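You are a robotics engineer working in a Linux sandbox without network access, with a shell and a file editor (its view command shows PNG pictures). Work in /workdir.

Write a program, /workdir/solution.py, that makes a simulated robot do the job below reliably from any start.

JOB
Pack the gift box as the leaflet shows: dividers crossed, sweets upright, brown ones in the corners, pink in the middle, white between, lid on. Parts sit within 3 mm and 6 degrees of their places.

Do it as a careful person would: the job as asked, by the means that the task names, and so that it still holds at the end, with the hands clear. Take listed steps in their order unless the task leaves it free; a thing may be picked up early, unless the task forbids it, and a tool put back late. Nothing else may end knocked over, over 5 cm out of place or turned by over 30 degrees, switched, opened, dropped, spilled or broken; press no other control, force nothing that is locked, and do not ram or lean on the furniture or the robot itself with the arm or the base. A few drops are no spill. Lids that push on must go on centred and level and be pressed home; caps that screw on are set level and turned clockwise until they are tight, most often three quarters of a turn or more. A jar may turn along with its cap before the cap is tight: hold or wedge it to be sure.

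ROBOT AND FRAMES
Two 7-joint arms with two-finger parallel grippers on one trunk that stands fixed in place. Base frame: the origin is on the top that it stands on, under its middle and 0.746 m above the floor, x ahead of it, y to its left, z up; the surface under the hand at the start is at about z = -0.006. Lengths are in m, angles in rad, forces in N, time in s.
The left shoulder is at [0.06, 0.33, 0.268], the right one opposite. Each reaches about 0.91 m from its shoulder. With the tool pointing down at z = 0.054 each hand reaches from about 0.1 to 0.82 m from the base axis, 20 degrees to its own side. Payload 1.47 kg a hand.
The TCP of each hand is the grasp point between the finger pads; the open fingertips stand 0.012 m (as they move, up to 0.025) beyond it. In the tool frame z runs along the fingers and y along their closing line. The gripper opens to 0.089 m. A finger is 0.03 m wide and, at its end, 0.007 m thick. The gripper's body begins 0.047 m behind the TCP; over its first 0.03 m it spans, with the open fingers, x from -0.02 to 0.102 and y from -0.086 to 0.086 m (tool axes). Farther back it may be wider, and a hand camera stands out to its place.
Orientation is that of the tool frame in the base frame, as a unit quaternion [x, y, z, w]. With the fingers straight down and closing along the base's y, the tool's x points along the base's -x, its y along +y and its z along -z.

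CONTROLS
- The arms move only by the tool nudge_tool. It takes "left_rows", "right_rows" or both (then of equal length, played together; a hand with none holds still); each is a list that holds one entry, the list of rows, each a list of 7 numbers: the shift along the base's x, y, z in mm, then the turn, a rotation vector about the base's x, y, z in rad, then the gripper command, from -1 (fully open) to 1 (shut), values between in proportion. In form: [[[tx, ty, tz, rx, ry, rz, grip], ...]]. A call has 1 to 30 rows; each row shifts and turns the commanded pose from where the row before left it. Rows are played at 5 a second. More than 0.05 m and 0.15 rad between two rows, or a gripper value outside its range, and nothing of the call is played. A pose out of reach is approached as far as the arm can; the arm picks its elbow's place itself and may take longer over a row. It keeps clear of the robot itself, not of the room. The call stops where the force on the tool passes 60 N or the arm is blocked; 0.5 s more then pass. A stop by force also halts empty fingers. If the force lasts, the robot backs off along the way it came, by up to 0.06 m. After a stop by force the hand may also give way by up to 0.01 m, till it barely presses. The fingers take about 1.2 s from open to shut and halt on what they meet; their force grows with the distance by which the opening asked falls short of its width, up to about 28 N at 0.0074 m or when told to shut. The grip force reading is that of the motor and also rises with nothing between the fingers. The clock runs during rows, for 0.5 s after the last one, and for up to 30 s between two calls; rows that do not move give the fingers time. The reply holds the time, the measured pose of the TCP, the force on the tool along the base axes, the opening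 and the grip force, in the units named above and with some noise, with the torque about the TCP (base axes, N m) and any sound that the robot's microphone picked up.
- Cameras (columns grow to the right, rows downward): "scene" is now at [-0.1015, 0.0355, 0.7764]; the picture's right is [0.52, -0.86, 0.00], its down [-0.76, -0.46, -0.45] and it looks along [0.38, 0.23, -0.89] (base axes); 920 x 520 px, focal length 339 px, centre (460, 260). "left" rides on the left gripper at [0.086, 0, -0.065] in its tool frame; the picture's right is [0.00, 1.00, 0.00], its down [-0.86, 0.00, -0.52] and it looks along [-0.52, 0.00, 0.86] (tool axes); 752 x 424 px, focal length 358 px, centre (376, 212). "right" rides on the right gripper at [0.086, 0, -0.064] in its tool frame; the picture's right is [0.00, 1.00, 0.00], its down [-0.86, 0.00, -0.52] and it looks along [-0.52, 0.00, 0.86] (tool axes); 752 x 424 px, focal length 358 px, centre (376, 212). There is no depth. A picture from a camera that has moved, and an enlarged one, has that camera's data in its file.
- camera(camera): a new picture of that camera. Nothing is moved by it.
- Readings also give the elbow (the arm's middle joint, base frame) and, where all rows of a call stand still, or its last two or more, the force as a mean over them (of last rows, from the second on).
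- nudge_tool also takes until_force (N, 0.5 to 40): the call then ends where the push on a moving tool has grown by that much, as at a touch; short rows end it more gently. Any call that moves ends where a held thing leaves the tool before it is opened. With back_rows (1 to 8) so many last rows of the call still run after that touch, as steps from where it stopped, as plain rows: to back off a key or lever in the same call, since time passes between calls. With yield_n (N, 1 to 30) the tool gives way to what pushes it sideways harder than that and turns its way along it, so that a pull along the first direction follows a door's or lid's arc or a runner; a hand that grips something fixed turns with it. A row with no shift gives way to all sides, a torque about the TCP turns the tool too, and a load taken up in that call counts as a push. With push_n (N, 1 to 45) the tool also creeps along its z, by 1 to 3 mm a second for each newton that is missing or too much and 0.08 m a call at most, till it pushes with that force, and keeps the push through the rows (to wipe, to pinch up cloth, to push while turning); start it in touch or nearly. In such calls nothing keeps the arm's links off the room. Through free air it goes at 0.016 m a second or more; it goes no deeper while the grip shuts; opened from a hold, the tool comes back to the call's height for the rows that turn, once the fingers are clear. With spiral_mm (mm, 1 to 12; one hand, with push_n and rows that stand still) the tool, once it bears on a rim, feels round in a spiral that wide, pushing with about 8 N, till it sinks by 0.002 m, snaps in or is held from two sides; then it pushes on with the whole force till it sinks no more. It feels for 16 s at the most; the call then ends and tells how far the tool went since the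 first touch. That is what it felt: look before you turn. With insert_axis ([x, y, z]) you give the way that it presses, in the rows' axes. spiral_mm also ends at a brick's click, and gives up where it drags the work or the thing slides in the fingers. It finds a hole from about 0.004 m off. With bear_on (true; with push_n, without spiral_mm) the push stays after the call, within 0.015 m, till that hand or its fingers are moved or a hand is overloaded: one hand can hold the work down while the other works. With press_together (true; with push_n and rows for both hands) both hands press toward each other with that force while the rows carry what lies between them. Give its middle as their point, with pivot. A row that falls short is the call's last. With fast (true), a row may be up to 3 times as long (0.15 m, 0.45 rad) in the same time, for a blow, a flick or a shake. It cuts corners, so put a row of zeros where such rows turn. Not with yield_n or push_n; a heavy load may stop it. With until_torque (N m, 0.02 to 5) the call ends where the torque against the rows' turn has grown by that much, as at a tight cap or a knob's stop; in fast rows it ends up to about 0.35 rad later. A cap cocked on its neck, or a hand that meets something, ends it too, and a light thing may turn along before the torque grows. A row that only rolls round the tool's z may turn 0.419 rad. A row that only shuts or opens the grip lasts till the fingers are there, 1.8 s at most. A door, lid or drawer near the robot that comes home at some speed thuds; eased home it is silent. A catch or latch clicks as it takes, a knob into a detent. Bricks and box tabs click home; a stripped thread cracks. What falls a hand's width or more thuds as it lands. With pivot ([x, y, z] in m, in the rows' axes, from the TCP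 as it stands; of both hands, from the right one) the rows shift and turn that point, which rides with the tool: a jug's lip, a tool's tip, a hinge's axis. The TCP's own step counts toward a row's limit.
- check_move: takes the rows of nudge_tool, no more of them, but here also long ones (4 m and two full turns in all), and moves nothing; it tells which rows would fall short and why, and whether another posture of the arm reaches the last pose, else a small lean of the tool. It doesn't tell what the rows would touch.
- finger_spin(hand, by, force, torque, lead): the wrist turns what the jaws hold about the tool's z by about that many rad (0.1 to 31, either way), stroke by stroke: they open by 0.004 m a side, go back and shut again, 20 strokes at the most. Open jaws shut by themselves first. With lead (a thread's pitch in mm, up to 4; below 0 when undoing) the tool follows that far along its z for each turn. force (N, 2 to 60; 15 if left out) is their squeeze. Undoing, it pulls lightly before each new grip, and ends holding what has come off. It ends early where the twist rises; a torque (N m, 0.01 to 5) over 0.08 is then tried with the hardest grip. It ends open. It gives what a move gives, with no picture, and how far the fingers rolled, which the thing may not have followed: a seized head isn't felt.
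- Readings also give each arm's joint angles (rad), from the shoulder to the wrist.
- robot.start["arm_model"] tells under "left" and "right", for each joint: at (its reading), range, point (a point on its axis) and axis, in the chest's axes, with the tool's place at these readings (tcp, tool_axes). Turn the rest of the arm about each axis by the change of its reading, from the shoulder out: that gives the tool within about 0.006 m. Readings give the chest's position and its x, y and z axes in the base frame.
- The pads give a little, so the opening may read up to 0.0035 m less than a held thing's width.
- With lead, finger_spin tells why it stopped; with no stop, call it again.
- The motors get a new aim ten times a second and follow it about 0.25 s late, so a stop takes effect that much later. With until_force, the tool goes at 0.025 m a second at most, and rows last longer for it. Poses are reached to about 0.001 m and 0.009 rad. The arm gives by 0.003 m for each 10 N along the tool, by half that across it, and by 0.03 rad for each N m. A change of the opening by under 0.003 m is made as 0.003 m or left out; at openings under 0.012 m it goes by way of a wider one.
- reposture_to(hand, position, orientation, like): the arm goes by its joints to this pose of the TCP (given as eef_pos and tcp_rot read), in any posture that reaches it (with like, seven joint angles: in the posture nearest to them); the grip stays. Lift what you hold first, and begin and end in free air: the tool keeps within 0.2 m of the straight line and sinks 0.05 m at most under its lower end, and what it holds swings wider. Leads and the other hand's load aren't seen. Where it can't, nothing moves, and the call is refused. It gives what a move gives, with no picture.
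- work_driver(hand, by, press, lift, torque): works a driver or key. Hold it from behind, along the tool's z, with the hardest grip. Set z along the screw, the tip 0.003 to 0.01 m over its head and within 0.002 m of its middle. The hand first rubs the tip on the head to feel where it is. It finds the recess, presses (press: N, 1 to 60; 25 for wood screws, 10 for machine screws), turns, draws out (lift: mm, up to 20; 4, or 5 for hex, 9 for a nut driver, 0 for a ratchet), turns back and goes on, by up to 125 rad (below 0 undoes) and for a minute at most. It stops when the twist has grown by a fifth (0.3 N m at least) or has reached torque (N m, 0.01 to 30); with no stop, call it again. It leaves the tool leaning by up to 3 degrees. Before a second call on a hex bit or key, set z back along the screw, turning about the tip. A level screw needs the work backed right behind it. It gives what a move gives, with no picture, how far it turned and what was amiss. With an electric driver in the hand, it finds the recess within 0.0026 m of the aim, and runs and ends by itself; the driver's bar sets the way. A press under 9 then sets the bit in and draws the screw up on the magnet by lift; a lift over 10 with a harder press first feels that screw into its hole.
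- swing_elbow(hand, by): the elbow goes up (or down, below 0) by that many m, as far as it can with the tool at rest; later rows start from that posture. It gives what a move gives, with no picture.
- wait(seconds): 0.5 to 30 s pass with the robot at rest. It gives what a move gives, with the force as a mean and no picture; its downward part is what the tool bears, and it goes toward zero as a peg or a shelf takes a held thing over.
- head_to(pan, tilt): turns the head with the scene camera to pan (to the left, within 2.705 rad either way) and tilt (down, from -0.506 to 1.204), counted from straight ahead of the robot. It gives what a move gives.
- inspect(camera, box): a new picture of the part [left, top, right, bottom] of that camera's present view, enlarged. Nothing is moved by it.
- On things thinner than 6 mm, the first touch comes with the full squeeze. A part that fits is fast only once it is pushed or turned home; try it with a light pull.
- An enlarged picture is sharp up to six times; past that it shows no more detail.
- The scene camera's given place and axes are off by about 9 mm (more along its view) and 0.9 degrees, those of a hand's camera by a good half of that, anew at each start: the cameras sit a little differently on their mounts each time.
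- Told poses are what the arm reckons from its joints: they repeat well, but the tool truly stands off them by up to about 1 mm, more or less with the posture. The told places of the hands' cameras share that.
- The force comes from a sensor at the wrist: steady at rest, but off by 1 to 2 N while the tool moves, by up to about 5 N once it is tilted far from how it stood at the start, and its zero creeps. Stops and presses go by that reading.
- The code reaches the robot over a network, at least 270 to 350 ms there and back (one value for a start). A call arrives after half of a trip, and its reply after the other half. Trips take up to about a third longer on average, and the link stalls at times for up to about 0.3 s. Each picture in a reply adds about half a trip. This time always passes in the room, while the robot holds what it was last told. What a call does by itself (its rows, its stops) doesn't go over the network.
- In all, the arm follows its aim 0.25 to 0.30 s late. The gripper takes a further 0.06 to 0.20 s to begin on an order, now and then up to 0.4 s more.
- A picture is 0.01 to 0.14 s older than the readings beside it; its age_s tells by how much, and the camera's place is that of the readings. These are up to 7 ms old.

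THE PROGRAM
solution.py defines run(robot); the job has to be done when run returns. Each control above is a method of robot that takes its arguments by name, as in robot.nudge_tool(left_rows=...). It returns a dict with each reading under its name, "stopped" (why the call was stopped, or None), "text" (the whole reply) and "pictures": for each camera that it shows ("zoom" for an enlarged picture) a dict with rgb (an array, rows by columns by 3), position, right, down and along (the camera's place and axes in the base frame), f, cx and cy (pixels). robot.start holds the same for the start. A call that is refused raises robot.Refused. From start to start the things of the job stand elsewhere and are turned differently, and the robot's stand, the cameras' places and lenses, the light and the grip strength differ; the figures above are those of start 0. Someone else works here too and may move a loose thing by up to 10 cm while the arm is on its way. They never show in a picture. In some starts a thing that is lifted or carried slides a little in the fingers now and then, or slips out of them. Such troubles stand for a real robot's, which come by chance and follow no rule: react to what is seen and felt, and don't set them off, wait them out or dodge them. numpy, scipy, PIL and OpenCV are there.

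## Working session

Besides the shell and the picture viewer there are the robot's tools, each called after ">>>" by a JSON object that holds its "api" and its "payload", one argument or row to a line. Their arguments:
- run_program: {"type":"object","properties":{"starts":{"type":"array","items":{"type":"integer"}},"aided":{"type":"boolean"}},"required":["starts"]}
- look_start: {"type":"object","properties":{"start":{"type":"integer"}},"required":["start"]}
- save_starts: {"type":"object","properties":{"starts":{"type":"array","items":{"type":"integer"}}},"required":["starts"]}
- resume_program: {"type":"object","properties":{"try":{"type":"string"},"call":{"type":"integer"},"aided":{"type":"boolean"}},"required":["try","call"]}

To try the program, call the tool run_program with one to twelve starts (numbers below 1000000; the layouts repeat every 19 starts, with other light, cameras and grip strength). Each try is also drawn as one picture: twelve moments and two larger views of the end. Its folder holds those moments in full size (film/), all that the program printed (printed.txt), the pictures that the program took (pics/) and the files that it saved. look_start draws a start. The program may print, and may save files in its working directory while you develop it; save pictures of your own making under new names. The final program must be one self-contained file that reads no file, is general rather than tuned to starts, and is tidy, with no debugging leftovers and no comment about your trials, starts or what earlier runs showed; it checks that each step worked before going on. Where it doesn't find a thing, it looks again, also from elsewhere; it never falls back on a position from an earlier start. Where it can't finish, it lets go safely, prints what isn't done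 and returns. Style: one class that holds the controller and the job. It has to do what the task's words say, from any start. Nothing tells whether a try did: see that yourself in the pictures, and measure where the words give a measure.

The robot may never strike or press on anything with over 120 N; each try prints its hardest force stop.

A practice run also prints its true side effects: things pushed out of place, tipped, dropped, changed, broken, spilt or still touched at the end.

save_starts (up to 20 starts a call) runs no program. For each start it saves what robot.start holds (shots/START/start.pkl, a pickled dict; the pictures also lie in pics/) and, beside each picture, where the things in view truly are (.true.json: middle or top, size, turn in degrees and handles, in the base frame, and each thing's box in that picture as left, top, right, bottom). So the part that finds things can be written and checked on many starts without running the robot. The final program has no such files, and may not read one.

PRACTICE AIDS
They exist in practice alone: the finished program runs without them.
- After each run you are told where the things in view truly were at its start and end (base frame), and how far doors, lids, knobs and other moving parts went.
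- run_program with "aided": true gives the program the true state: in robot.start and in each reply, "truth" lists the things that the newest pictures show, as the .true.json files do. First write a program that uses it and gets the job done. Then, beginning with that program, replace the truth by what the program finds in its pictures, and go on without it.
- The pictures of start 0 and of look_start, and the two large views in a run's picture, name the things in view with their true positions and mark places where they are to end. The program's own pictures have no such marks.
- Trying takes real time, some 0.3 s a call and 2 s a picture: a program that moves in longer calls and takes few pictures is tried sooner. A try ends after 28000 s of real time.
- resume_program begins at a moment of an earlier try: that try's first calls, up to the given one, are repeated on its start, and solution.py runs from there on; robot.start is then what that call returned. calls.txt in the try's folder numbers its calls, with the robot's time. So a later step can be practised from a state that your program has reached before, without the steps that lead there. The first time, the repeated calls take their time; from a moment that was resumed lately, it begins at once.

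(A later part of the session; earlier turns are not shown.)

>>> {"api": "run_program", "payload": {
  "starts": [412,413,414,415,416,417,418,419,420,421,422,423]
}}

```text
start 412: the program ran to its end; ended at 1377 s after 734 calls; force stops 0; side effects: none; picture: runs/110_start412/film.png
truly, at the start (base frame, m): 
truly, at the end (base frame, m): gift box middle [0.384, -0.035, 0.015], turned 98.0 degrees; gold divider middle [0.36, -0.038, 0.01], turned -82.0 degrees; gold divider middle [0.407, -0.031, 0.01], turned -82.0 degrees; gold divider middle [0.38, -0.011, 0.01], turned 8.0 degrees; chocolate sweet middle [0.33, 0.007, 0.015], turned 146.0 degrees; chocolate sweet middle [0.424, 0.019, 0.015], turned -15.0 degrees; coconut sweet middle [0.377, 0.013, 0.015], turned -38.0 degrees; coconut sweet middle [0.337, -0.042, 0.015], turned 82.0 degrees; coconut sweet middle [0.432, -0.028, 0.015], turned 129.0 degrees; strawberry sweet middle [0.383, -0.034, 0.015], turned 113.0 degrees; gift box lid middle [0.384, -0.034, 0.04], turned -82.0 degrees; sugar rose middle [0.108, 0.952, 0.024], turned 125.0 degrees; birthday candle middle [0.228, 0.961, 0.04], turned -85.0 degrees; sugar rose middle [0.104, 1.001, 0.024], turned 54.0 degrees; birthday candle middle [0.224, 1.011, 0.04], turned -85.0 degrees; decoration block middle [0.162, 1.031, 0.011], turned -85.0 degrees

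start 413: the program ran to its end; ended at 1143 s after 564 calls; force stops 0; side effects: none; picture: runs/110_start413/film.png
truly, at the start (base frame, m): 
truly, at the end (base frame, m): gift box middle [0.341, -0.01, 0.013], turned -95.0 degrees; gold divider middle [0.317, -0.008, 0.008], turned -95.0 degrees; gold divider middle [0.365, -0.012, 0.008], turned -95.0 degrees; gold divider middle [0.344, 0.014, 0.008], turned -5.0 degrees; gold divider middle [0.339, -0.034, 0.008], turned -5.0 degrees; chocolate sweet middle [0.3, 0.042, 0.012], turned 100.0 degrees; coconut sweet middle [0.345, 0.036, 0.012], turned -120.0 degrees; coconut sweet middle [0.294, -0.007, 0.012], turned 22.0 degrees; gift box lid middle [0.341, -0.01, 0.037], turned 175.0 degrees; spiked wheel middle [0.24, -0.994, 0.0], turned -27.0 degrees

start 414: the program ran to its end; ended at 980 s after 505 calls; force stops 0; side effects: sweet strawberry1 broken; picture: runs/110_start414/film.png
truly, at the start (base frame, m): gift box middle [0.285, 0.039, 0.012], turned -84.0 degrees; gold divider middle [0.147, 0.204, 0.009], turned -77.0 degrees; gold divider middle [0.191, 0.214, 0.009], turned -77.0 degrees; gold divider middle [0.235, 0.224, 0.009], turned -77.0 degrees; gold divider middle [0.279, 0.234, 0.009], turned -77.0 degrees; chocolate sweet middle [0.239, -0.139, 0.012], turned 132.0 degrees; chocolate sweet middle [0.225, -0.201, 0.012], turned 179.0 degrees; chocolate sweet middle [0.21, -0.263, 0.012], turned -134.0 degrees; chocolate sweet middle [0.301, -0.153, 0.012], turned -87.0 degrees; coconut sweet middle [0.287, -0.216, 0.012], turned -40.0 degrees; coconut sweet middle [0.272, -0.278, 0.012], turned 7.0 degrees; coconut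 sweet middle [0.364, -0.168, 0.012], turned 54.0 degrees; coconut sweet middle [0.349, -0.23, 0.012], turned 101.0 degrees; strawberry sweet middle [0.335, -0.292, 0.012], turned 148.0 degrees; gift box lid middle [0.284, 0.431, 0.013], turned 86.0 degrees; leaflet middle [0.559, 0.15, 0.125], turned -75.0 degrees
truly, at the end (base frame, m): gift box middle [0.285, 0.04, 0.012], turned -84.0 degrees; gold divider middle [0.261, 0.037, 0.007], turned -84.0 degrees; gold divider middle [0.309, 0.042, 0.007], turned -84.0 degrees; gold divider middle [0.282, 0.064, 0.007], turned 6.0 degrees; gold divider middle [0.287, 0.016, 0.007], turned 6.0 degrees; chocolate sweet middle [0.239, -0.139, 0.012], turned 132.0 degrees; chocolate sweet middle [0.225, -0.201, 0.012], turned 179.0 degrees; chocolate sweet middle [0.21, -0.263, 0.012], turned -134.0 degrees; chocolate sweet middle [0.301, -0.153, 0.012], turned -87.0 degrees; coconut sweet middle [0.287, -0.216, 0.012], turned -40.0 degrees; coconut sweet middle [0.272, -0.278, 0.012], turned 7.0 degrees; coconut sweet middle [0.364, -0.168, 0.012], turned 54.0 degrees; coconut sweet middle [0.349, -0.23, 0.012], turned 101.0 degrees; strawberry sweet middle [0.335, -0.292, 0.012], turned 148.0 degrees; gift box lid middle [0.284, 0.431, 0.013], turned 86.0 degrees; spiked wheel middle [0.254, -0.948, -0.001], turned -24.0 degrees
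Not done: pink sweet (0, 0) (it is not where it was seen), white sweet (0, 1), white sweet (1, 0), white sweet (-1, 0), white sweet (0, -1), brown sweet (1, 1), brown sweet (-1, 1), brown sweet (1, -1), brown sweet (-1, -1), lid

start 415: the program ran to its end; ended at 1230 s after 640 calls; force stops 0; side effects: none; picture: runs/110_start415/film.png
truly, at the start (base frame, m): gift box middle [0.265, 0.151, 0.012], turned -82.0 degrees; gold divider middle [0.157, 0.318, 0.009], turned -66.0 degrees; gold divider middle [0.198, 0.337, 0.009], turned -66.0 degrees; gold divider middle [0.239, 0.355, 0.009], turned -66.0 degrees; gold divider middle [0.28, 0.374, 0.009], turned -66.0 degrees; chocolate sweet middle [0.218, -0.052, 0.012], turned 122.0 degrees; chocolate sweet middle [0.194, -0.111, 0.012], turned 169.0 degrees; chocolate sweet middle [0.169, -0.17, 0.012], turned -144.0 degrees; chocolate sweet middle [0.277, -0.077, 0.012], turned -97.0 degrees; coconut sweet middle [0.253, -0.136, 0.012], turned -50.0 degrees; coconut sweet middle [0.228, -0.195, 0.012], turned -3.0 degrees; coconut sweet middle [0.336, -0.101, 0.012], turned 44.0 degrees; coconut sweet middle [0.312, -0.16, 0.012], turned 91.0 degrees; strawberry sweet middle [0.287, -0.219, 0.012], turned 138.0 degrees; gift box lid middle [0.143, 0.551, 0.013], turned 85.0 degrees; leaflet middle [0.508, 0.122, 0.125], turned -83.0 degrees
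truly, at the end (base frame, m): gift box middle [0.264, 0.152, 0.012], turned -82.0 degrees; gold divider middle [0.241, 0.149, 0.007], turned -82.0 degrees; gold divider middle [0.288, 0.156, 0.007], turned -82.0 degrees; gold divider middle [0.261, 0.177, 0.007], turned 8.0 degrees; gold divider middle [0.268, 0.129, 0.007], turned 8.0 degrees; chocolate sweet middle [0.224, 0.098, 0.012], turned -172.0 degrees; coconut sweet middle [0.217, 0.145, 0.012], turned 54.0 degrees; coconut sweet middle [0.271, 0.105, 0.012], turned -170.0 degrees; strawberry sweet middle [0.265, 0.152, 0.012], turned 141.0 degrees; gift box lid middle [0.264, 0.153, 0.037], turned 98.0 degrees; slotted board middle [0.218, 0.346, 0.0], turned -66.0 degrees; spiked wheel middle [0.401, -0.861, -0.001], turned -15.0 degrees

start 416: the program ran to its end; ended at 1101 s after 527 calls; force stops 0; side effects: none; picture: runs/110_start416/film.png
truly, at the start (base frame, m): gift box middle [0.231, 0.05, 0.013], turned -80.0 degrees; gold divider middle [0.171, 0.214, 0.01], turned -61.0 degrees; gold divider middle [0.21, 0.236, 0.01], turned -61.0 degrees; gold divider middle [0.249, 0.258, 0.01], turned -61.0 degrees; gold divider middle [0.288, 0.28, 0.01], turned -61.0 degrees; chocolate sweet middle [0.237, -0.123, 0.012], turned 130.0 degrees; chocolate sweet middle [0.221, -0.184, 0.012], turned 177.0 degrees; chocolate sweet middle [0.204, -0.246, 0.012], turned -136.0 degrees; chocolate sweet middle [0.299, -0.139, 0.012], turned -89.0 degrees; coconut sweet middle [0.282, -0.201, 0.012], turned -42.0 degrees; coconut sweet middle [0.266, -0.263, 0.012], turned 5.0 degrees; coconut sweet middle [0.361, -0.156, 0.012], turned 52.0 degrees; coconut sweet middle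 [0.344, -0.218, 0.012], turned 99.0 degrees; strawberry sweet middle [0.328, -0.279, 0.012], turned 146.0 degrees; gift box lid middle [0.384, 0.512, 0.013], turned -8.0 degrees; leaflet middle [0.562, 0.145, 0.125], turned -90.0 degrees
truly, at the end (base frame, m): gift box middle [0.231, 0.051, 0.013], turned -80.0 degrees; gold divider middle [0.208, 0.046, 0.008], turned -80.0 degrees; gold divider middle [0.255, 0.055, 0.008], turned -80.0 degrees; gold divider middle [0.227, 0.075, 0.008], turned 10.0 degrees; chocolate sweet middle [0.269, 0.106, 0.012], turned -170.0 degrees; coconut sweet middle [0.278, 0.059, 0.012], turned 89.0 degrees; coconut sweet middle [0.223, 0.098, 0.012], turned 81.0 degrees; strawberry sweet middle [0.231, 0.049, 0.012], turned -175.0 degrees; gift box lid middle [0.231, 0.05, 0.037], turned 10.0 degrees; spiked wheel middle [0.307, -0.955, 0.0], turned -18.0 degrees

start 417: the program ran to its end; ended at 1030 s after 519 calls; force stops 0; side effects: none; picture: runs/110_start417/film.png
truly, at the start (base frame, m): 
truly, at the end (base frame, m): gift box middle [0.338, 0.047, 0.019], turned -75.0 degrees; gold divider middle [0.315, 0.041, 0.014], turned -75.0 degrees; gold divider middle [0.361, 0.053, 0.014], turned -75.0 degrees; gold divider middle [0.331, 0.07, 0.014], turned -165.0 degrees; chocolate sweet middle [0.281, 0.081, 0.018], turned 122.0 degrees; chocolate sweet middle [0.373, 0.106, 0.018], turned -135.0 degrees; coconut sweet middle [0.327, 0.093, 0.018], turned -63.0 degrees; coconut sweet middle [0.385, 0.059, 0.018], turned 6.0 degrees; coconut sweet middle [0.293, 0.035, 0.018], turned 61.0 degrees; strawberry sweet middle [0.338, 0.046, 0.018], turned 179.0 degrees; gift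 box lid middle [0.338, 0.047, 0.043], turned -75.0 degrees; spiked wheel middle [0.216, -0.918, 0.006], turned -27.0 degrees

start 418: the program ran to its end; ended at 1312 s after 665 calls; force stops 0; side effects: none; picture: runs/110_start418/film.png
truly, at the start (base frame, m): gift box middle [0.38, 0.161, 0.014], turned -93.0 degrees; gold divider middle [0.285, 0.313, 0.011], turned -55.0 degrees; gold divider middle [0.322, 0.339, 0.011], turned -55.0 degrees; gold divider middle [0.359, 0.365, 0.011], turned -55.0 degrees; gold divider middle [0.395, 0.391, 0.011], turned -55.0 degrees; chocolate sweet middle [0.15, -0.044, 0.014], turned 161.0 degrees; chocolate sweet middle [0.167, -0.105, 0.014], turned -152.0 degrees; chocolate sweet middle [0.185, -0.167, 0.014], turned -105.0 degrees; chocolate sweet middle [0.211, -0.026, 0.014], turned -58.0 degrees; coconut sweet middle [0.229, -0.088, 0.014], turned -11.0 degrees; coconut sweet middle [0.246, -0.15, 0.014], turned 36.0 degrees; coconut sweet middle [0.273, -0.009, 0.014], turned 83.0 degrees; coconut sweet middle [0.29, -0.071, 0.014], turned 130.0 degrees; strawberry sweet middle [0.308, -0.132, 0.014], turned 177.0 degrees; gift box lid middle [0.291, 0.576, 0.015], turned 93.0 degrees; leaflet middle [0.602, 0.008, 0.127], turned -83.0 degrees
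truly, at the end (base frame, m): gift box middle [0.38, 0.16, 0.014], turned -93.0 degrees; gold divider middle [0.356, 0.161, 0.009], turned -93.0 degrees; gold divider middle [0.404, 0.158, 0.009], turned -93.0 degrees; gold divider middle [0.382, 0.183, 0.009], turned -3.0 degrees; gold divider middle [0.379, 0.136, 0.009], turned -3.0 degrees; chocolate sweet middle [0.432, 0.205, 0.014], turned -155.0 degrees; chocolate sweet middle [0.336, 0.21, 0.014], turned -77.0 degrees; coconut sweet middle [0.383, 0.207, 0.014], turned 73.0 degrees; coconut sweet middle [0.428, 0.156, 0.014], turned 34.0 degrees; strawberry sweet middle [0.381, 0.161, 0.014], turned 172.0 degrees; gift box lid middle [0.381, 0.159, 0.039], turned 87.0 degrees; spiked wheel middle [0.32, -0.868, 0.001], turned -22.0 degrees; slotted board middle [0.339, 0.351, 0.002], turned -55.0 degrees

start 419: the program ran to its end; ended at 1020 s after 519 calls; force stops 0; side effects: none; picture: runs/110_start419/film.png
truly, at the start (base frame, m): 
truly, at the end (base frame, m): gift box middle [0.363, 0.046, 0.016], turned -4.0 degrees; gold divider middle [0.339, 0.047, 0.011], turned -94.0 degrees; gold divider middle [0.387, 0.044, 0.011], turned -94.0 degrees; gold divider middle [0.364, 0.07, 0.011], turned 176.0 degrees; chocolate sweet middle [0.319, 0.096, 0.015], turned 108.0 degrees; chocolate sweet middle [0.415, 0.089, 0.015], turned -91.0 degrees; coconut sweet middle [0.366, 0.093, 0.015], turned -39.0 degrees; coconut sweet middle [0.411, 0.043, 0.015], turned 14.0 degrees; strawberry sweet middle [0.362, 0.045, 0.015], turned -178.0 degrees; gift box lid middle [0.363, 0.045, 0.04], turned 86.0 degrees; spiked wheel middle [0.334, -0.941, 0.003], turned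 -21.0 degrees; sugar rose middle [0.176, 1.026, 0.025], turned 121.0 degrees

start 420: the program ran to its end; ended at 1206 s after 594 calls; force stops 0; side effects: none; picture: runs/110_start420/film.png
truly, at the start (base frame, m): gift box middle [0.273, 0.125, 0.015], turned -86.0 degrees; gold divider middle [0.183, 0.309, 0.012], turned -78.0 degrees; gold divider middle [0.227, 0.318, 0.012], turned -78.0 degrees; gold divider middle [0.271, 0.328, 0.012], turned -78.0 degrees; gold divider middle [0.315, 0.338, 0.012], turned -78.0 degrees; chocolate sweet middle [0.229, -0.139, 0.015], turned -176.0 degrees; chocolate sweet middle [0.269, -0.189, 0.015], turned -129.0 degrees; chocolate sweet middle [0.31, -0.238, 0.015], turned -82.0 degrees; chocolate sweet middle [0.278, -0.099, 0.015], turned -35.0 degrees; coconut sweet middle [0.319, -0.148, 0.015], turned 12.0 degrees; coconut sweet middle [0.359, -0.198, 0.015], turned 59.0 degrees; coconut sweet middle [0.328, -0.058, 0.015], turned 106.0 degrees; coconut sweet middle [0.368, -0.108, 0.015], turned 153.0 degrees; strawberry sweet middle [0.409, -0.157, 0.015], turned -160.0 degrees; gift box lid middle [0.114, 0.485, 0.016], turned -2.0 degrees; leaflet middle [0.564, 0.249, 0.128], turned -82.0 degrees
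truly, at the end (base frame, m): gift box middle [0.273, 0.125, 0.015], turned -86.0 degrees; gold divider middle [0.249, 0.123, 0.01], turned -86.0 degrees; gold divider middle [0.297, 0.126, 0.01], turned -86.0 degrees; gold divider middle [0.271, 0.148, 0.01], turned 4.0 degrees; chocolate sweet middle [0.317, 0.176, 0.015], turned -81.0 degrees; chocolate sweet middle [0.222, 0.169, 0.015], turned -47.0 degrees; coconut sweet middle [0.32, 0.128, 0.015], turned 17.0 degrees; coconut sweet middle [0.271, 0.172, 0.015], turned 20.0 degrees; strawberry sweet middle [0.273, 0.125, 0.015], turned -157.0 degrees; gift box lid middle [0.274, 0.126, 0.04], turned 4.0 degrees; spiked wheel middle [0.356, -0.876, 0.002], turned -16.0 degrees; slotted board middle [0.249, 0.323, 0.003], turned -78.0 degrees

start 421: the program ran to its end; ended at 989 s after 488 calls; force stops 0; side effects: none; picture: runs/110_start421/film.png
truly, at the start (base frame, m): 
truly, at the end (base frame, m): gift box middle [0.365, 0.002, 0.018], turned 102.0 degrees; gold divider middle [0.342, -0.003, 0.013], turned -78.0 degrees; gold divider middle [0.389, 0.007, 0.013], turned -78.0 degrees; gold divider middle [0.361, 0.026, 0.013], turned -168.0 degrees; chocolate sweet middle [0.402, 0.06, 0.018], turned -122.0 degrees; chocolate sweet middle [0.309, 0.04, 0.018], turned -85.0 degrees; coconut sweet middle [0.356, 0.049, 0.018], turned -57.0 degrees; coconut sweet middle [0.319, -0.007, 0.018], turned 26.0 degrees; coconut sweet middle [0.413, 0.012, 0.018], turned 68.0 degrees; strawberry sweet middle [0.366, 0.003, 0.018], turned 102.0 degrees; gift box lid middle [0.365, 0.002, 0.043], turned -78.0 degrees

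start 422: the program ran to its end; ended at 1103 s after 598 calls; force stops 0; side effects: none; picture: runs/110_start422/film.png
truly, at the start (base frame, m): gift box middle [0.355, 0.027, 0.011], turned -81.0 degrees; gold divider middle [0.211, 0.264, 0.008], turned -105.0 degrees; gold divider middle [0.255, 0.252, 0.008], turned -105.0 degrees; gold divider middle [0.298, 0.24, 0.008], turned -105.0 degrees; gold divider middle [0.341, 0.228, 0.008], turned -105.0 degrees; chocolate sweet middle [0.206, -0.134, 0.011], turned 146.0 degrees; chocolate sweet middle [0.207, -0.198, 0.011], turned -167.0 degrees; chocolate sweet middle [0.208, -0.262, 0.011], turned -120.0 degrees; chocolate sweet middle [0.27, -0.134, 0.011], turned -73.0 degrees; coconut sweet middle [0.271, -0.198, 0.011], turned -26.0 degrees; coconut sweet middle [0.272, -0.262, 0.011], turned 21.0 degrees; coconut sweet middle [0.334, -0.133, 0.011], turned 68.0 degrees; coconut sweet middle [0.335, -0.197, 0.011], turned 115.0 degrees; strawberry sweet middle [0.336, -0.261, 0.011], turned 162.0 degrees; gift box lid middle [0.374, 0.439, 0.011], turned -89.0 degrees; steel sweet tray middle [0.271, -0.198, -0.005], turned -89.0 degrees
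truly, at the end (base frame, m): gift box middle [0.354, 0.028, 0.011], turned -81.0 degrees; gold divider middle [0.33, 0.024, 0.006], turned -81.0 degrees; gold divider middle [0.378, 0.032, 0.006], turned -81.0 degrees; gold divider middle [0.35, 0.052, 0.006], turned -171.0 degrees; chocolate sweet middle [0.394, 0.084, 0.011], turned -161.0 degrees; chocolate sweet middle [0.298, 0.068, 0.011], turned -37.0 degrees; coconut sweet middle [0.307, 0.02, 0.011], turned 12.0 degrees; coconut sweet middle [0.346, 0.075, 0.011], turned 48.0 degrees; coconut sweet middle [0.402, 0.035, 0.011], turned 148.0 degrees; strawberry sweet middle [0.355, 0.027, 0.011], turned -156.0 degrees; gift box lid middle [0.354, 0.028, 0.035], turned -170.0 degrees; spiked wheel middle [0.347, -0.949, -0.002], turned -21.0 degrees

start 423: the program ran to its end; ended at 1152 s after 586 calls; force stops 0; side effects: none; picture: runs/110_start423/film.png
truly, at the start (base frame, m): gift box middle [0.308, 0.05, 0.019], turned -94.0 degrees; gold divider middle [0.34, 0.218, 0.016], turned -70.0 degrees; gold divider middle [0.382, 0.233, 0.016], turned -70.0 degrees; gold divider middle [0.424, 0.249, 0.016], turned -70.0 degrees; gold divider middle [0.466, 0.264, 0.016], turned -70.0 degrees; chocolate sweet middle [0.199, -0.195, 0.019], turned 159.0 degrees; chocolate sweet middle [0.215, -0.257, 0.019], turned -154.0 degrees; chocolate sweet middle [0.23, -0.319, 0.019], turned -107.0 degrees; chocolate sweet middle [0.261, -0.179, 0.019], turned -60.0 degrees; coconut sweet middle [0.277, -0.241, 0.019], turned -13.0 degrees; coconut sweet middle [0.292, -0.303, 0.019], turned 34.0 degrees; coconut sweet middle [0.323, -0.164, 0.019], turned 81.0 degrees; coconut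 sweet middle [0.339, -0.226, 0.019], turned 128.0 degrees; strawberry sweet middle [0.354, -0.288, 0.019], turned 175.0 degrees; gift box lid middle [0.463, 0.485, 0.02], turned -20.0 degrees; leaflet middle [0.578, -0.094, 0.132], turned -89.0 degrees
truly, at the end (base frame, m): gift box middle [0.309, 0.049, 0.019], turned -94.0 degrees; gold divider middle [0.332, 0.047, 0.014], turned -94.0 degrees; gold divider middle [0.31, 0.073, 0.014], turned -4.0 degrees; chocolate sweet middle [0.36, 0.093, 0.019], turned -161.0 degrees; coconut sweet middle [0.357, 0.045, 0.019], turned 7.0 degrees; coconut sweet middle [0.312, 0.098, 0.019], turned 76.0 degrees; strawberry sweet middle [0.308, 0.048, 0.019], turned -160.0 degrees; gift box lid middle [0.309, 0.049, 0.044], turned -4.0 degrees; spiked wheel middle [0.196, -0.952, 0.006], turned -27.0 degrees
```

```bash
cd /workdir; ls runs/110_start414 | head; wc -l runs/110_start414/calls.txt; sed -n 150,300p runs/110_start414/calls.txt | cut -c1-200
```

```text
calls.txt
film
film.png
pics
printed.txt
solution.py
505 runs/110_start414/calls.txt
150 327.5 s nudge_tool
151 327.9 s check_move
152 334.8 s nudge_tool
153 340.1 s nudge_tool
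154 341.7 s nudge_tool
155 342.0 s camera
156 344.6 s nudge_tool
157 346.1 s nudge_tool
158 350.0 s nudge_tool
159 351.9 s nudge_tool
160 354.1 s nudge_tool
161 354.4 s camera
162 356.9 s nudge_tool
163 360.4 s nudge_tool
164 360.7 s camera
165 362.5 s nudge_tool
166 364.0 s nudge_tool
167 365.5 s nudge_tool
168 367.1 s nudge_tool
169 367.4 s camera
170 369.2 s nudge_tool
171 370.7 s nudge_tool
172 372.2 s nudge_tool
173 373.7 s nudge_tool
174 375.2 s nudge_tool
175 381.9 s nudge_tool
176 383.6 s nudge_tool
177 386.1 s nudge_tool
178 387.6 s nudge_tool
179 387.9 s camera
180 389.7 s nudge_tool
181 391.6 s nudge_tool
182 393.2 s nudge_tool
183 394.6 s nudge_tool
184 396.1 s nudge_tool
185 399.6 s nudge_tool
186 402.4 s nudge_tool
187 409.4 s nudge_tool
188 411.4 s nudge_tool
189 411.8 s inspect
190 414.6 s check_move
191 418.6 s nudge_tool
192 419.0 s camera
193 419.7 s check_move
194 421.1 s nudge_tool
195 421.5 s camera
196 423.6 s nudge_tool
197 425.1 s nudge_tool
198 429.4 s nudge_tool
199 431.9 s nudge_tool
200 433.8 s nudge_tool
201 436.4 s nudge_tool
202 436.7 s check_move
203 440.2 s nudge_tool
204 440.5 s camera
205 442.0 s check_move
206 443.7 s nudge_tool
207 444.0 s camera
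208 445.3 s inspect
209 445.8 s check_move
210 449.7 s nudge_tool
211 450.1 s camera
212 450.6 s inspect
213 451.5 s check_move
214 455.4 s nudge_tool
215 455.8 s camera
216 457.6 s nudge_tool
217 464.6 s nudge_tool
218 466.9 s nudge_tool
219 467.2 s inspect
220 471.5 s check_move
221 475.6 s nudge_tool
222 477.1 s nudge_tool
223 477.5 s camera
224 478.6 s inspect
225 479.2 s check_move
226 483.1 s nudge_tool
227 483.5 s camera
228 484.0 s inspect
229 484.7 s check_move
230 486.2 s nudge_tool
231 486.6 s camera
232 487.2 s check_move
233 490.7 s nudge_tool
234 491.0 s camera
235 492.5 s check_move
236 494.2 s nudge_tool
237 494.6 s camera
238 495.8 s inspect
239 496.3 s check_move
240 500.2 s nudge_tool
241 500.6 s camera
242 501.1 s inspect
243 502.0 s check_move
244 505.9 s nudge_tool
245 506.2 s camera
246 508.0 s nudge_tool
247 514.9 s nudge_tool
248 517.2 s nudge_tool
249 517.5 s inspect
250 521.8 s check_move
251 525.9 s nudge_tool
252 526.2 s camera
253 527.4 s inspect
254 527.9 s check_move
255 531.9 s nudge_tool
256 532.2 s camera
257 532.7 s inspect
258 533.4 s check_move
259 534.9 s nudge_tool
260 535.4 s camera
261 536.1 s check_move
262 539.6 s nudge_tool
263 539.9 s camera
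264 541.1 s check_move
265 542.8 s nudge_tool
266 543.2 s camera
267 544.3 s inspect
268 544.8 s check_move
269 548.7 s nudge_tool
270 549.0 s camera
271 549.5 s inspect
272 550.3 s check_move
273 554.2 s nudge_tool
274 554.5 s camera
275 556.3 s nudge_tool
276 563.3 s nudge_tool
277 565.5 s nudge_tool
278 565.9 s inspect
279 569.8 s check_move
280 573.9 s nudge_tool
281 575.4 s nudge_tool
282 575.7 s camera
283 576.7 s inspect
284 577.2 s check_move
285 581.1 s nudge_tool
286 581.4 s camera
287 581.9 s inspect
288 582.6 s check_move
289 589.5 s nudge_tool
290 591.8 s nudge_tool
291 592.1 s camera
292 593.1 s check_move
293 600.0 s nudge_tool
294 600.5 s camera
295 601.8 s check_move
296 603.4 s nudge_tool
297 603.8 s camera
298 604.9 s inspect
299 605.4 s check_move
300 609.2 s nudge_tool
```

View /workdir/runs/110_start414/film.png

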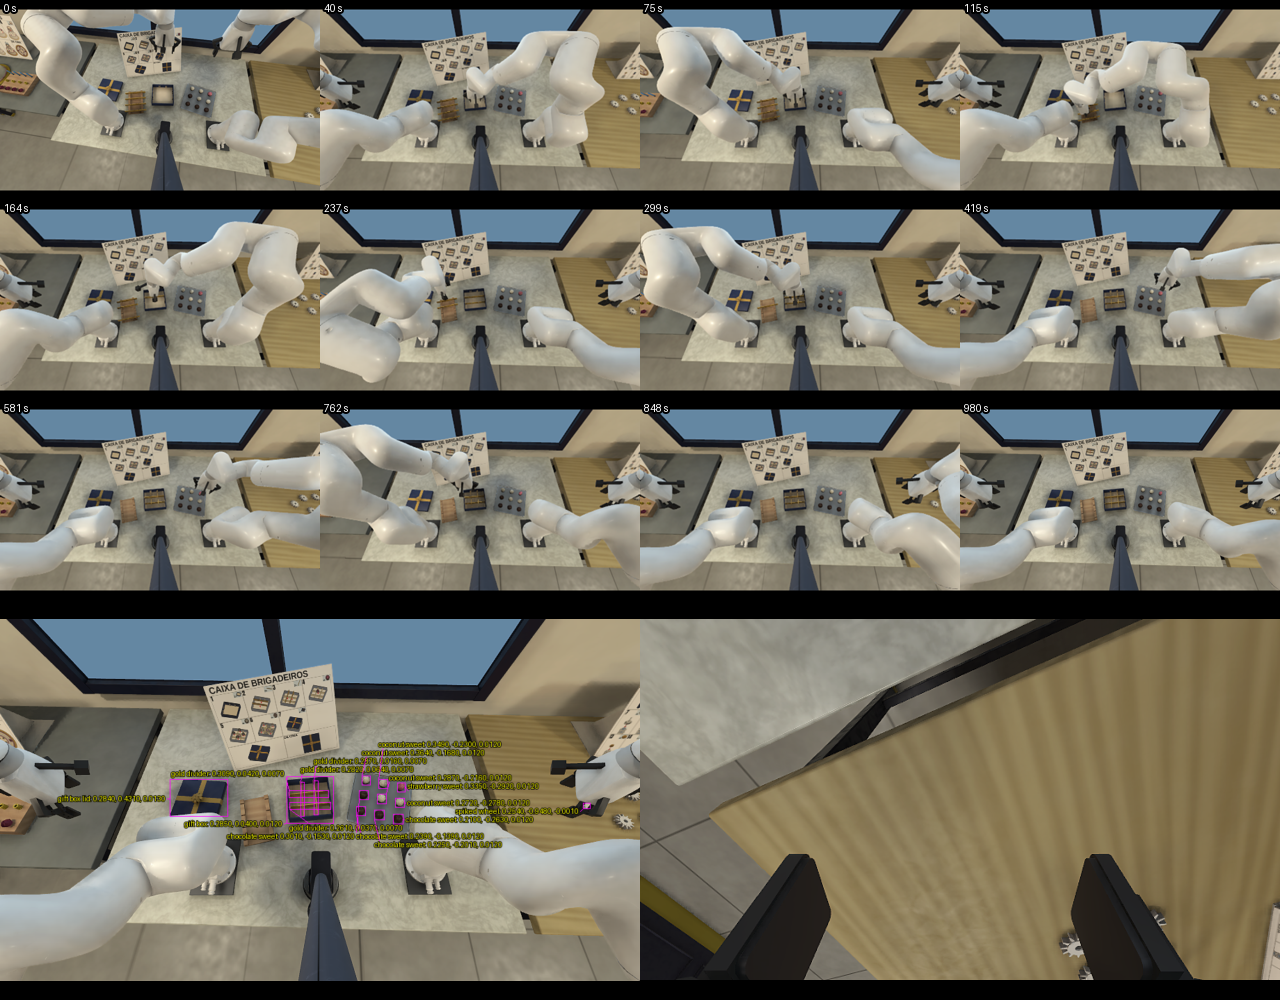

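```bash
cd /workdir && ls runs/110_start414/pics | grep -v json | sed -n 35,60p; cat dev/show.py; cat dev/pk.py
```

```text
204_right.png
215_right.png
226_zoom.png
230_right.png
233_right.png
242_right.png
246_right.png
247_zoom.png
250_right.png
251_zoom.png
254_right.png
259_zoom.png
263_right.png
264_zoom.png
267_right.png
268_zoom.png
271_right.png
274_right.png
278_right.png
279_zoom.png
282_right.png
283_zoom.png
286_right.png
290_zoom.png
294_right.png
295_zoom.png
# show.py RUN idx... : montage of looks by log index (half size with -h)
import sys,glob,cv2,numpy as np
a=sys.argv[1:]; half='-h' in a; a=[x for x in a if x!='-h']
d=sorted(glob.glob('runs/'+a[0]))[-1]
fs=[f for f in sorted(glob.glob(d+'/pics/*.png'),key=lambda f:int(f.split('/')[-1].split('_')[0])) if '/000_' not in f]
ims=[]
for i in a[1:]:
    im=cv2.resize(cv2.imread(fs[int(i)]),(500,282) if half else (752,424),interpolation=cv2.INTER_AREA); cv2.putText(im,i,(4,16),0,.5,(0,255,255),1); ims.append(im)
n=3 if half else min(2,len(ims))
while len(ims)%n: ims.append(ims[0]*0)
cv2.imwrite('pics/m.png',np.vstack([np.hstack(ims[i:i+n]) for i in range(0,len(ims),n)]))
# pk.py "ask[:dz],ask[:dz]/next call/..." : write a raw closing experiment into solution.py
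import sys
calls=[[[float(x) for x in (t+':0').split(':')[:2]] for t in c.split(',')] for c in sys.argv[1].split('/')]
open('solution.py','w').write('''
def run(robot):
    s = robot.start; h = min(('left', 'right'), key=lambda h: abs(s[h + '_eef_pos'][2]))
    g = lambda mm: 1 - 2 * mm / 88.8
    out = []; C = %r; last = C[-1][-1][0]
    def go(rows):
        r = robot.nudge_tool(**{h + '_rows': [rows]}); note(r)
    def note(r): out.append('%%.1f:%%.1f/%%.1f%%s' %% (r['time_s'] - s['time_s'], r[h + '_opening'] * 1000, r[h + '_grasp_force'], '!' if r['stopped'] else ''))
    Y = %r
    if Y: go([[0, 0, 0, 0, 0, Y / 57.3 / 8, g(44)]] * 8)
    for c in C: go([[0, 0, dz, 0, 0, 0, g(a)] for a, dz in c])
    note(robot.wait(seconds=1))
    go([[0, 0, 4, 0, 0, 0, g(last)]] * 6); note(robot.wait(seconds=15))
    print(*out)
    go([[0, 0, 30, 0, 0, 0, g(last)]] * 6 + [[-10, -30 if h == 'right' else 30, 0, 0, 0, 0, g(last)]] * 14)
    robot.head_to(pan=2.7, tilt=-.5)
''' % (calls, float(sys.argv[2]) if sys.argv[2:] else 0))
```

```bash
cd /workdir && python - <<'E'
import cv2,numpy as np
d='runs/110_start414/pics/'
fs=['233_right','246_right','247_zoom','251_zoom']
ims=[cv2.resize(cv2.imread(d+f+'.png'),(752,424)) for f in fs]
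cv2.imwrite('pics/m.png',np.vstack([np.hstack(ims[:2]),np.hstack(ims[2:])]))
E
```

```text
(no output)
```

View /workdir/pics/m.png

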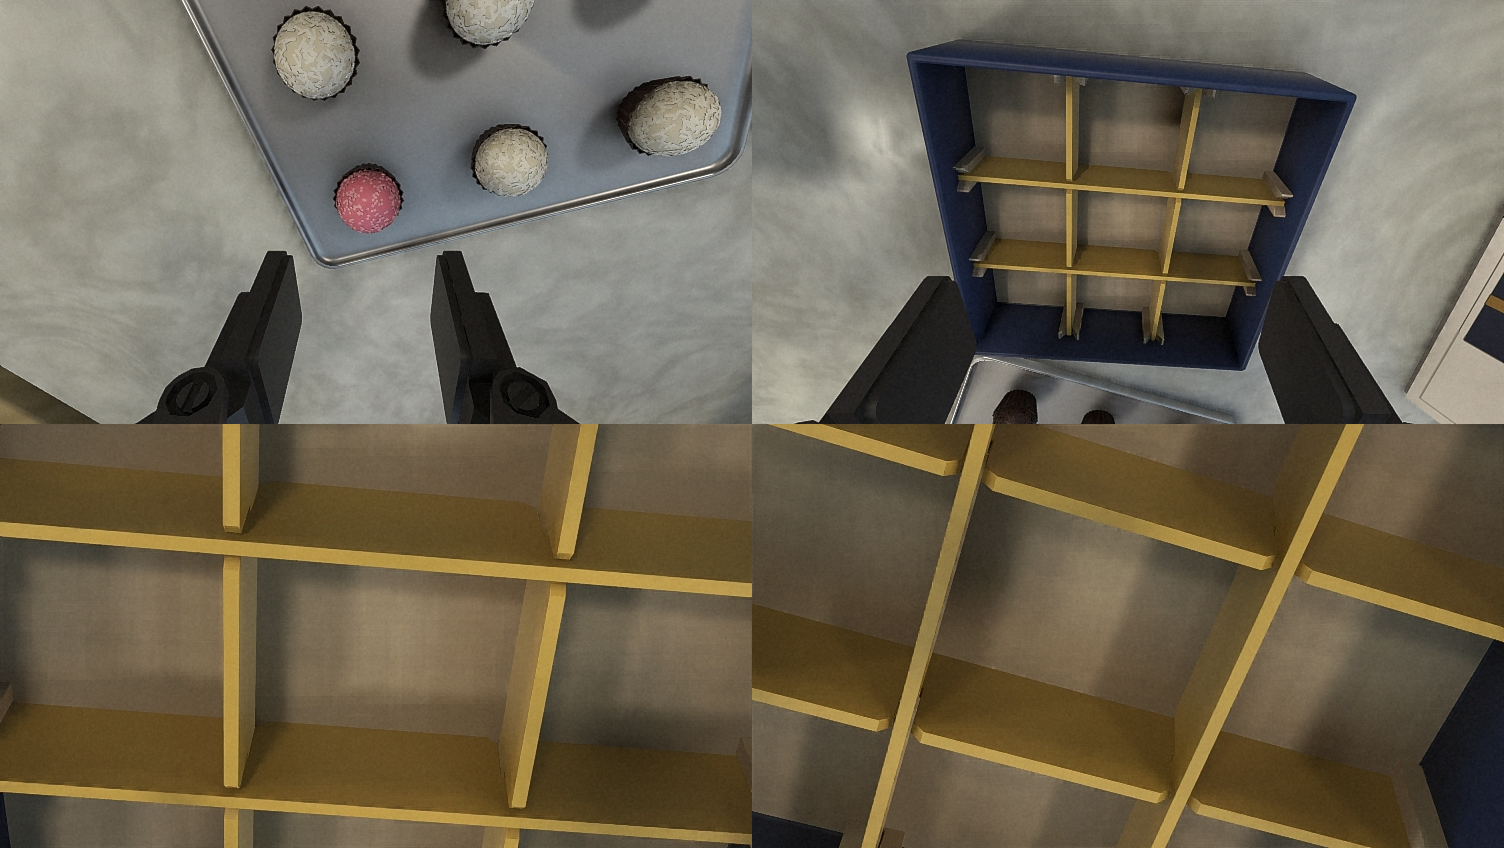

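```bash
cd /workdir && python - <<'E'
import cv2,numpy as np
d='runs/110_start414/pics/'
fs=['264_zoom','268_zoom','271_right','263_right']
ims=[cv2.resize(cv2.imread(d+f+'.png'),(600,338)) for f in fs]
cv2.imwrite('pics/m.png',np.vstack([np.hstack(ims[:2]),np.hstack(ims[2:])]))
E
```

```text
(no output)
```

View /workdir/pics/m.png

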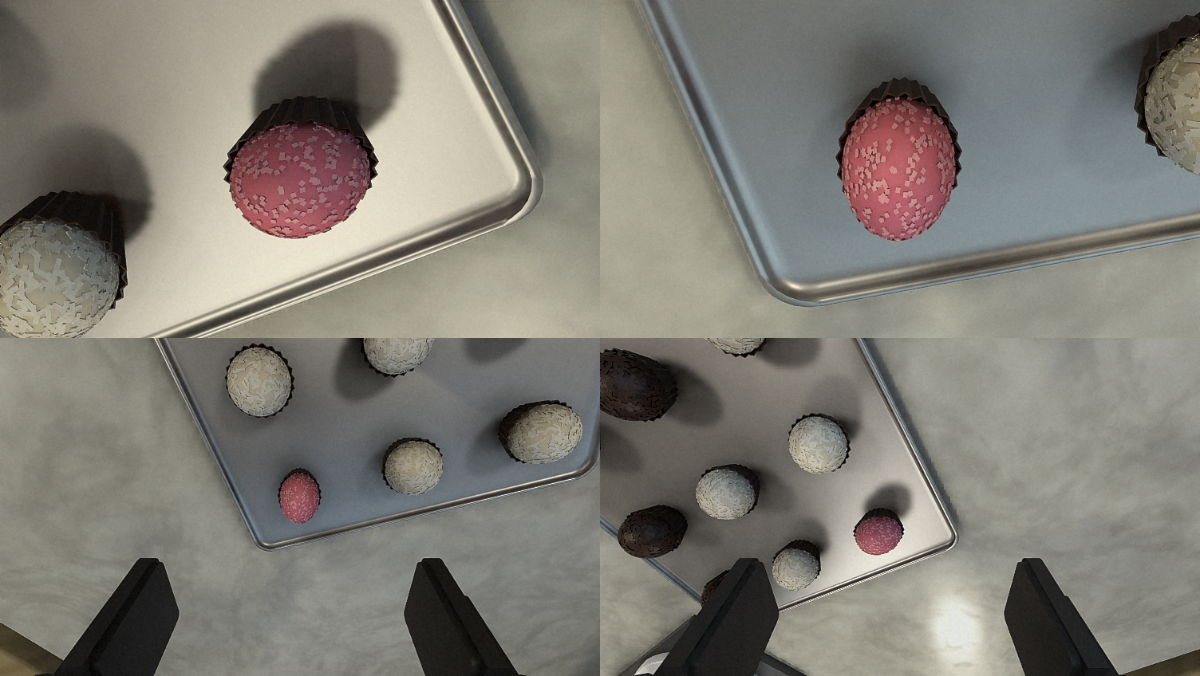

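```bash
cd /workdir && python dev/pk.py "25.2,25.2,25.2" && cat dev/p0.py dev/p1.py
```

```text
def _to_pink(j):
    h = 'right'
    j.begin(); j.find_box()
    for _ in range(3):
        if j.trouble_with(j.calibrate, h) is None: break
        if j.box_lost: j.find_box()
    j.lens['left'] = np.zeros(7); st = j.strain; j.strain = lambda hand, p: st(hand, p) + 9 * (hand == 'left')
    for _ in range(3):
        try:
            sweet, _ = j.next_sweet('pink')
            plan = j.approach(sweet, lambda view, near: j.loose_sweets(view, (*near, 0.055), sweet[2], 'pink'),
                      lambda pose: ways_round(pose, 12, [(0, pose_of())], [place_in((0, 0))], 44 * MM)); break
        except RuntimeError: pass
    j.settle(h, raised(plan.thing, .02)); print('AT', j.robot.n, plan.thing.tolist(), j.table)
    return plan
def _rd(j, h='right'): return '%.1f/%.1f%s' % (j.opening(h) * 1000, j.readings[h + '_grasp_force'], '!' if j.readings['stopped'] else '')
def _carry(j, p, out, h='right'):
    a = j.aim[h].copy()
    for dz in (.015, .05): j.drive(h, raised(a, dz), .004 if dz < .02 else .012); out.append(_rd(j))
    j.drive(h, a + pose_of(0, .1, .05), .035); j.robot.wait(seconds=15); j.drive(h, raised(a, .05), .035); out.append(_rd(j))
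    j.drive(h, raised(a, .003), .008); out.append(_rd(j))
def _finish(j, h='right'):
    j.set_jaw(h, .04); j.rise(h); j.enlarged(h, j.look(h), raised(j.aim[h], -.055))
    print('SIZE', [(t['size'], t['tilt']) for t in _LOG[-2]['truth'] or [] if t['name'][:4] == 'stra'])
    j.park(h); j.robot.head_to(pan=2.7, tilt=-.5)
def _main(j):
    h = 'right'; plan = _to_pink(j); p = plan.thing; out = []
    j.settle(h, raised(p, .005 - FOOT_BELOW))
    j.set_jaw(h, .025); out.append(_rd(j))
    _carry(j, p, out); print('RESULT', *out); _finish(j)
```

>>> {"api": "resume_program", "payload": {
  "try": "110_start414",
  "call": 198
}}

```text
start 414: the program ran to its end; ended at 459 s after 6 calls; force stops 0; side effects: sweet strawberry1 broken; picture: runs/111_start414/film.png
truly, at the start (base frame, m): gift box middle [0.285, 0.039, 0.012], turned -84.0 degrees; gold divider middle [0.147, 0.204, 0.009], turned -77.0 degrees; gold divider middle [0.191, 0.214, 0.009], turned -77.0 degrees; gold divider middle [0.235, 0.224, 0.009], turned -77.0 degrees; gold divider middle [0.279, 0.234, 0.009], turned -77.0 degrees; chocolate sweet middle [0.239, -0.139, 0.012], turned 132.0 degrees; chocolate sweet middle [0.225, -0.201, 0.012], turned 179.0 degrees; chocolate sweet middle [0.21, -0.263, 0.012], turned -134.0 degrees; chocolate sweet middle [0.301, -0.153, 0.012], turned -87.0 degrees; coconut sweet middle [0.287, -0.216, 0.012], turned -40.0 degrees; coconut sweet middle [0.272, -0.278, 0.012], turned 7.0 degrees; coconut sweet middle [0.364, -0.168, 0.012], turned 54.0 degrees; coconut sweet middle [0.349, -0.23, 0.012], turned 101.0 degrees; strawberry sweet middle [0.335, -0.292, 0.012], turned 148.0 degrees; gift box lid middle [0.284, 0.431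, 0.013], turned 86.0 degrees; leaflet middle [0.559, 0.15, 0.125], turned -75.0 degrees
truly, at the end (base frame, m): coconut sweet middle [0.364, -0.168, 0.012], turned 54.0 degrees; spiked wheel middle [0.254, -0.948, -0.001], turned -24.0 degrees
2.5:25.7/0.1 4.3:25.7/0.0 5.2:25.7/0.0! 21.0:25.7/0.1
```

```bash
cd /workdir && python dev/pk.py "29.8,29.8,29.8"
```

```text
(no output)
```

>>> {"api": "resume_program", "payload": {
  "try": "110_start414",
  "call": 198
}}

```text
start 414: the program ran to its end; ended at 460 s after 6 calls; force stops 0; side effects: sweet strawberry1 broken; picture: runs/112_start414/film.png
truly, at the start (base frame, m): gift box middle [0.285, 0.039, 0.012], turned -84.0 degrees; gold divider middle [0.147, 0.204, 0.009], turned -77.0 degrees; gold divider middle [0.191, 0.214, 0.009], turned -77.0 degrees; gold divider middle [0.235, 0.224, 0.009], turned -77.0 degrees; gold divider middle [0.279, 0.234, 0.009], turned -77.0 degrees; chocolate sweet middle [0.239, -0.139, 0.012], turned 132.0 degrees; chocolate sweet middle [0.225, -0.201, 0.012], turned 179.0 degrees; chocolate sweet middle [0.21, -0.263, 0.012], turned -134.0 degrees; chocolate sweet middle [0.301, -0.153, 0.012], turned -87.0 degrees; coconut sweet middle [0.287, -0.216, 0.012], turned -40.0 degrees; coconut sweet middle [0.272, -0.278, 0.012], turned 7.0 degrees; coconut sweet middle [0.364, -0.168, 0.012], turned 54.0 degrees; coconut sweet middle [0.349, -0.23, 0.012], turned 101.0 degrees; strawberry sweet middle [0.335, -0.292, 0.012], turned 148.0 degrees; gift box lid middle [0.284, 0.431, 0.013], turned 86.0 degrees; leaflet middle [0.559, 0.15, 0.125], turned -75.0 degrees
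truly, at the end (base frame, m): spiked wheel middle [0.254, -0.948, -0.001], turned -24.0 degrees; sugar rose middle [0.188, 1.025, 0.021], turned 118.0 degrees
2.1:30.1/0.0! 3.9:30.1/0.1 6.2:30.1/0.1 22.0:30.1/0.0
```

>>> {"api": "resume_program", "payload": {
  "try": "063_start33",
  "call": 32
}}

```text
start 33: the program ran to its end; ended at 100 s after 6 calls; force stops 0; side effects: none; picture: runs/113_start33/film.png
truly, at the start (base frame, m): 
truly, at the end (base frame, m): spiked wheel middle [0.24, -0.994, 0.0], turned -27.0 degrees; birthday candle middle [0.4, 0.969, 0.038], turned -95.0 degrees
2.1:32.3/0.3! 4.0:29.4/0.2 6.1:29.4/0.1 21.8:29.4/0.1
```

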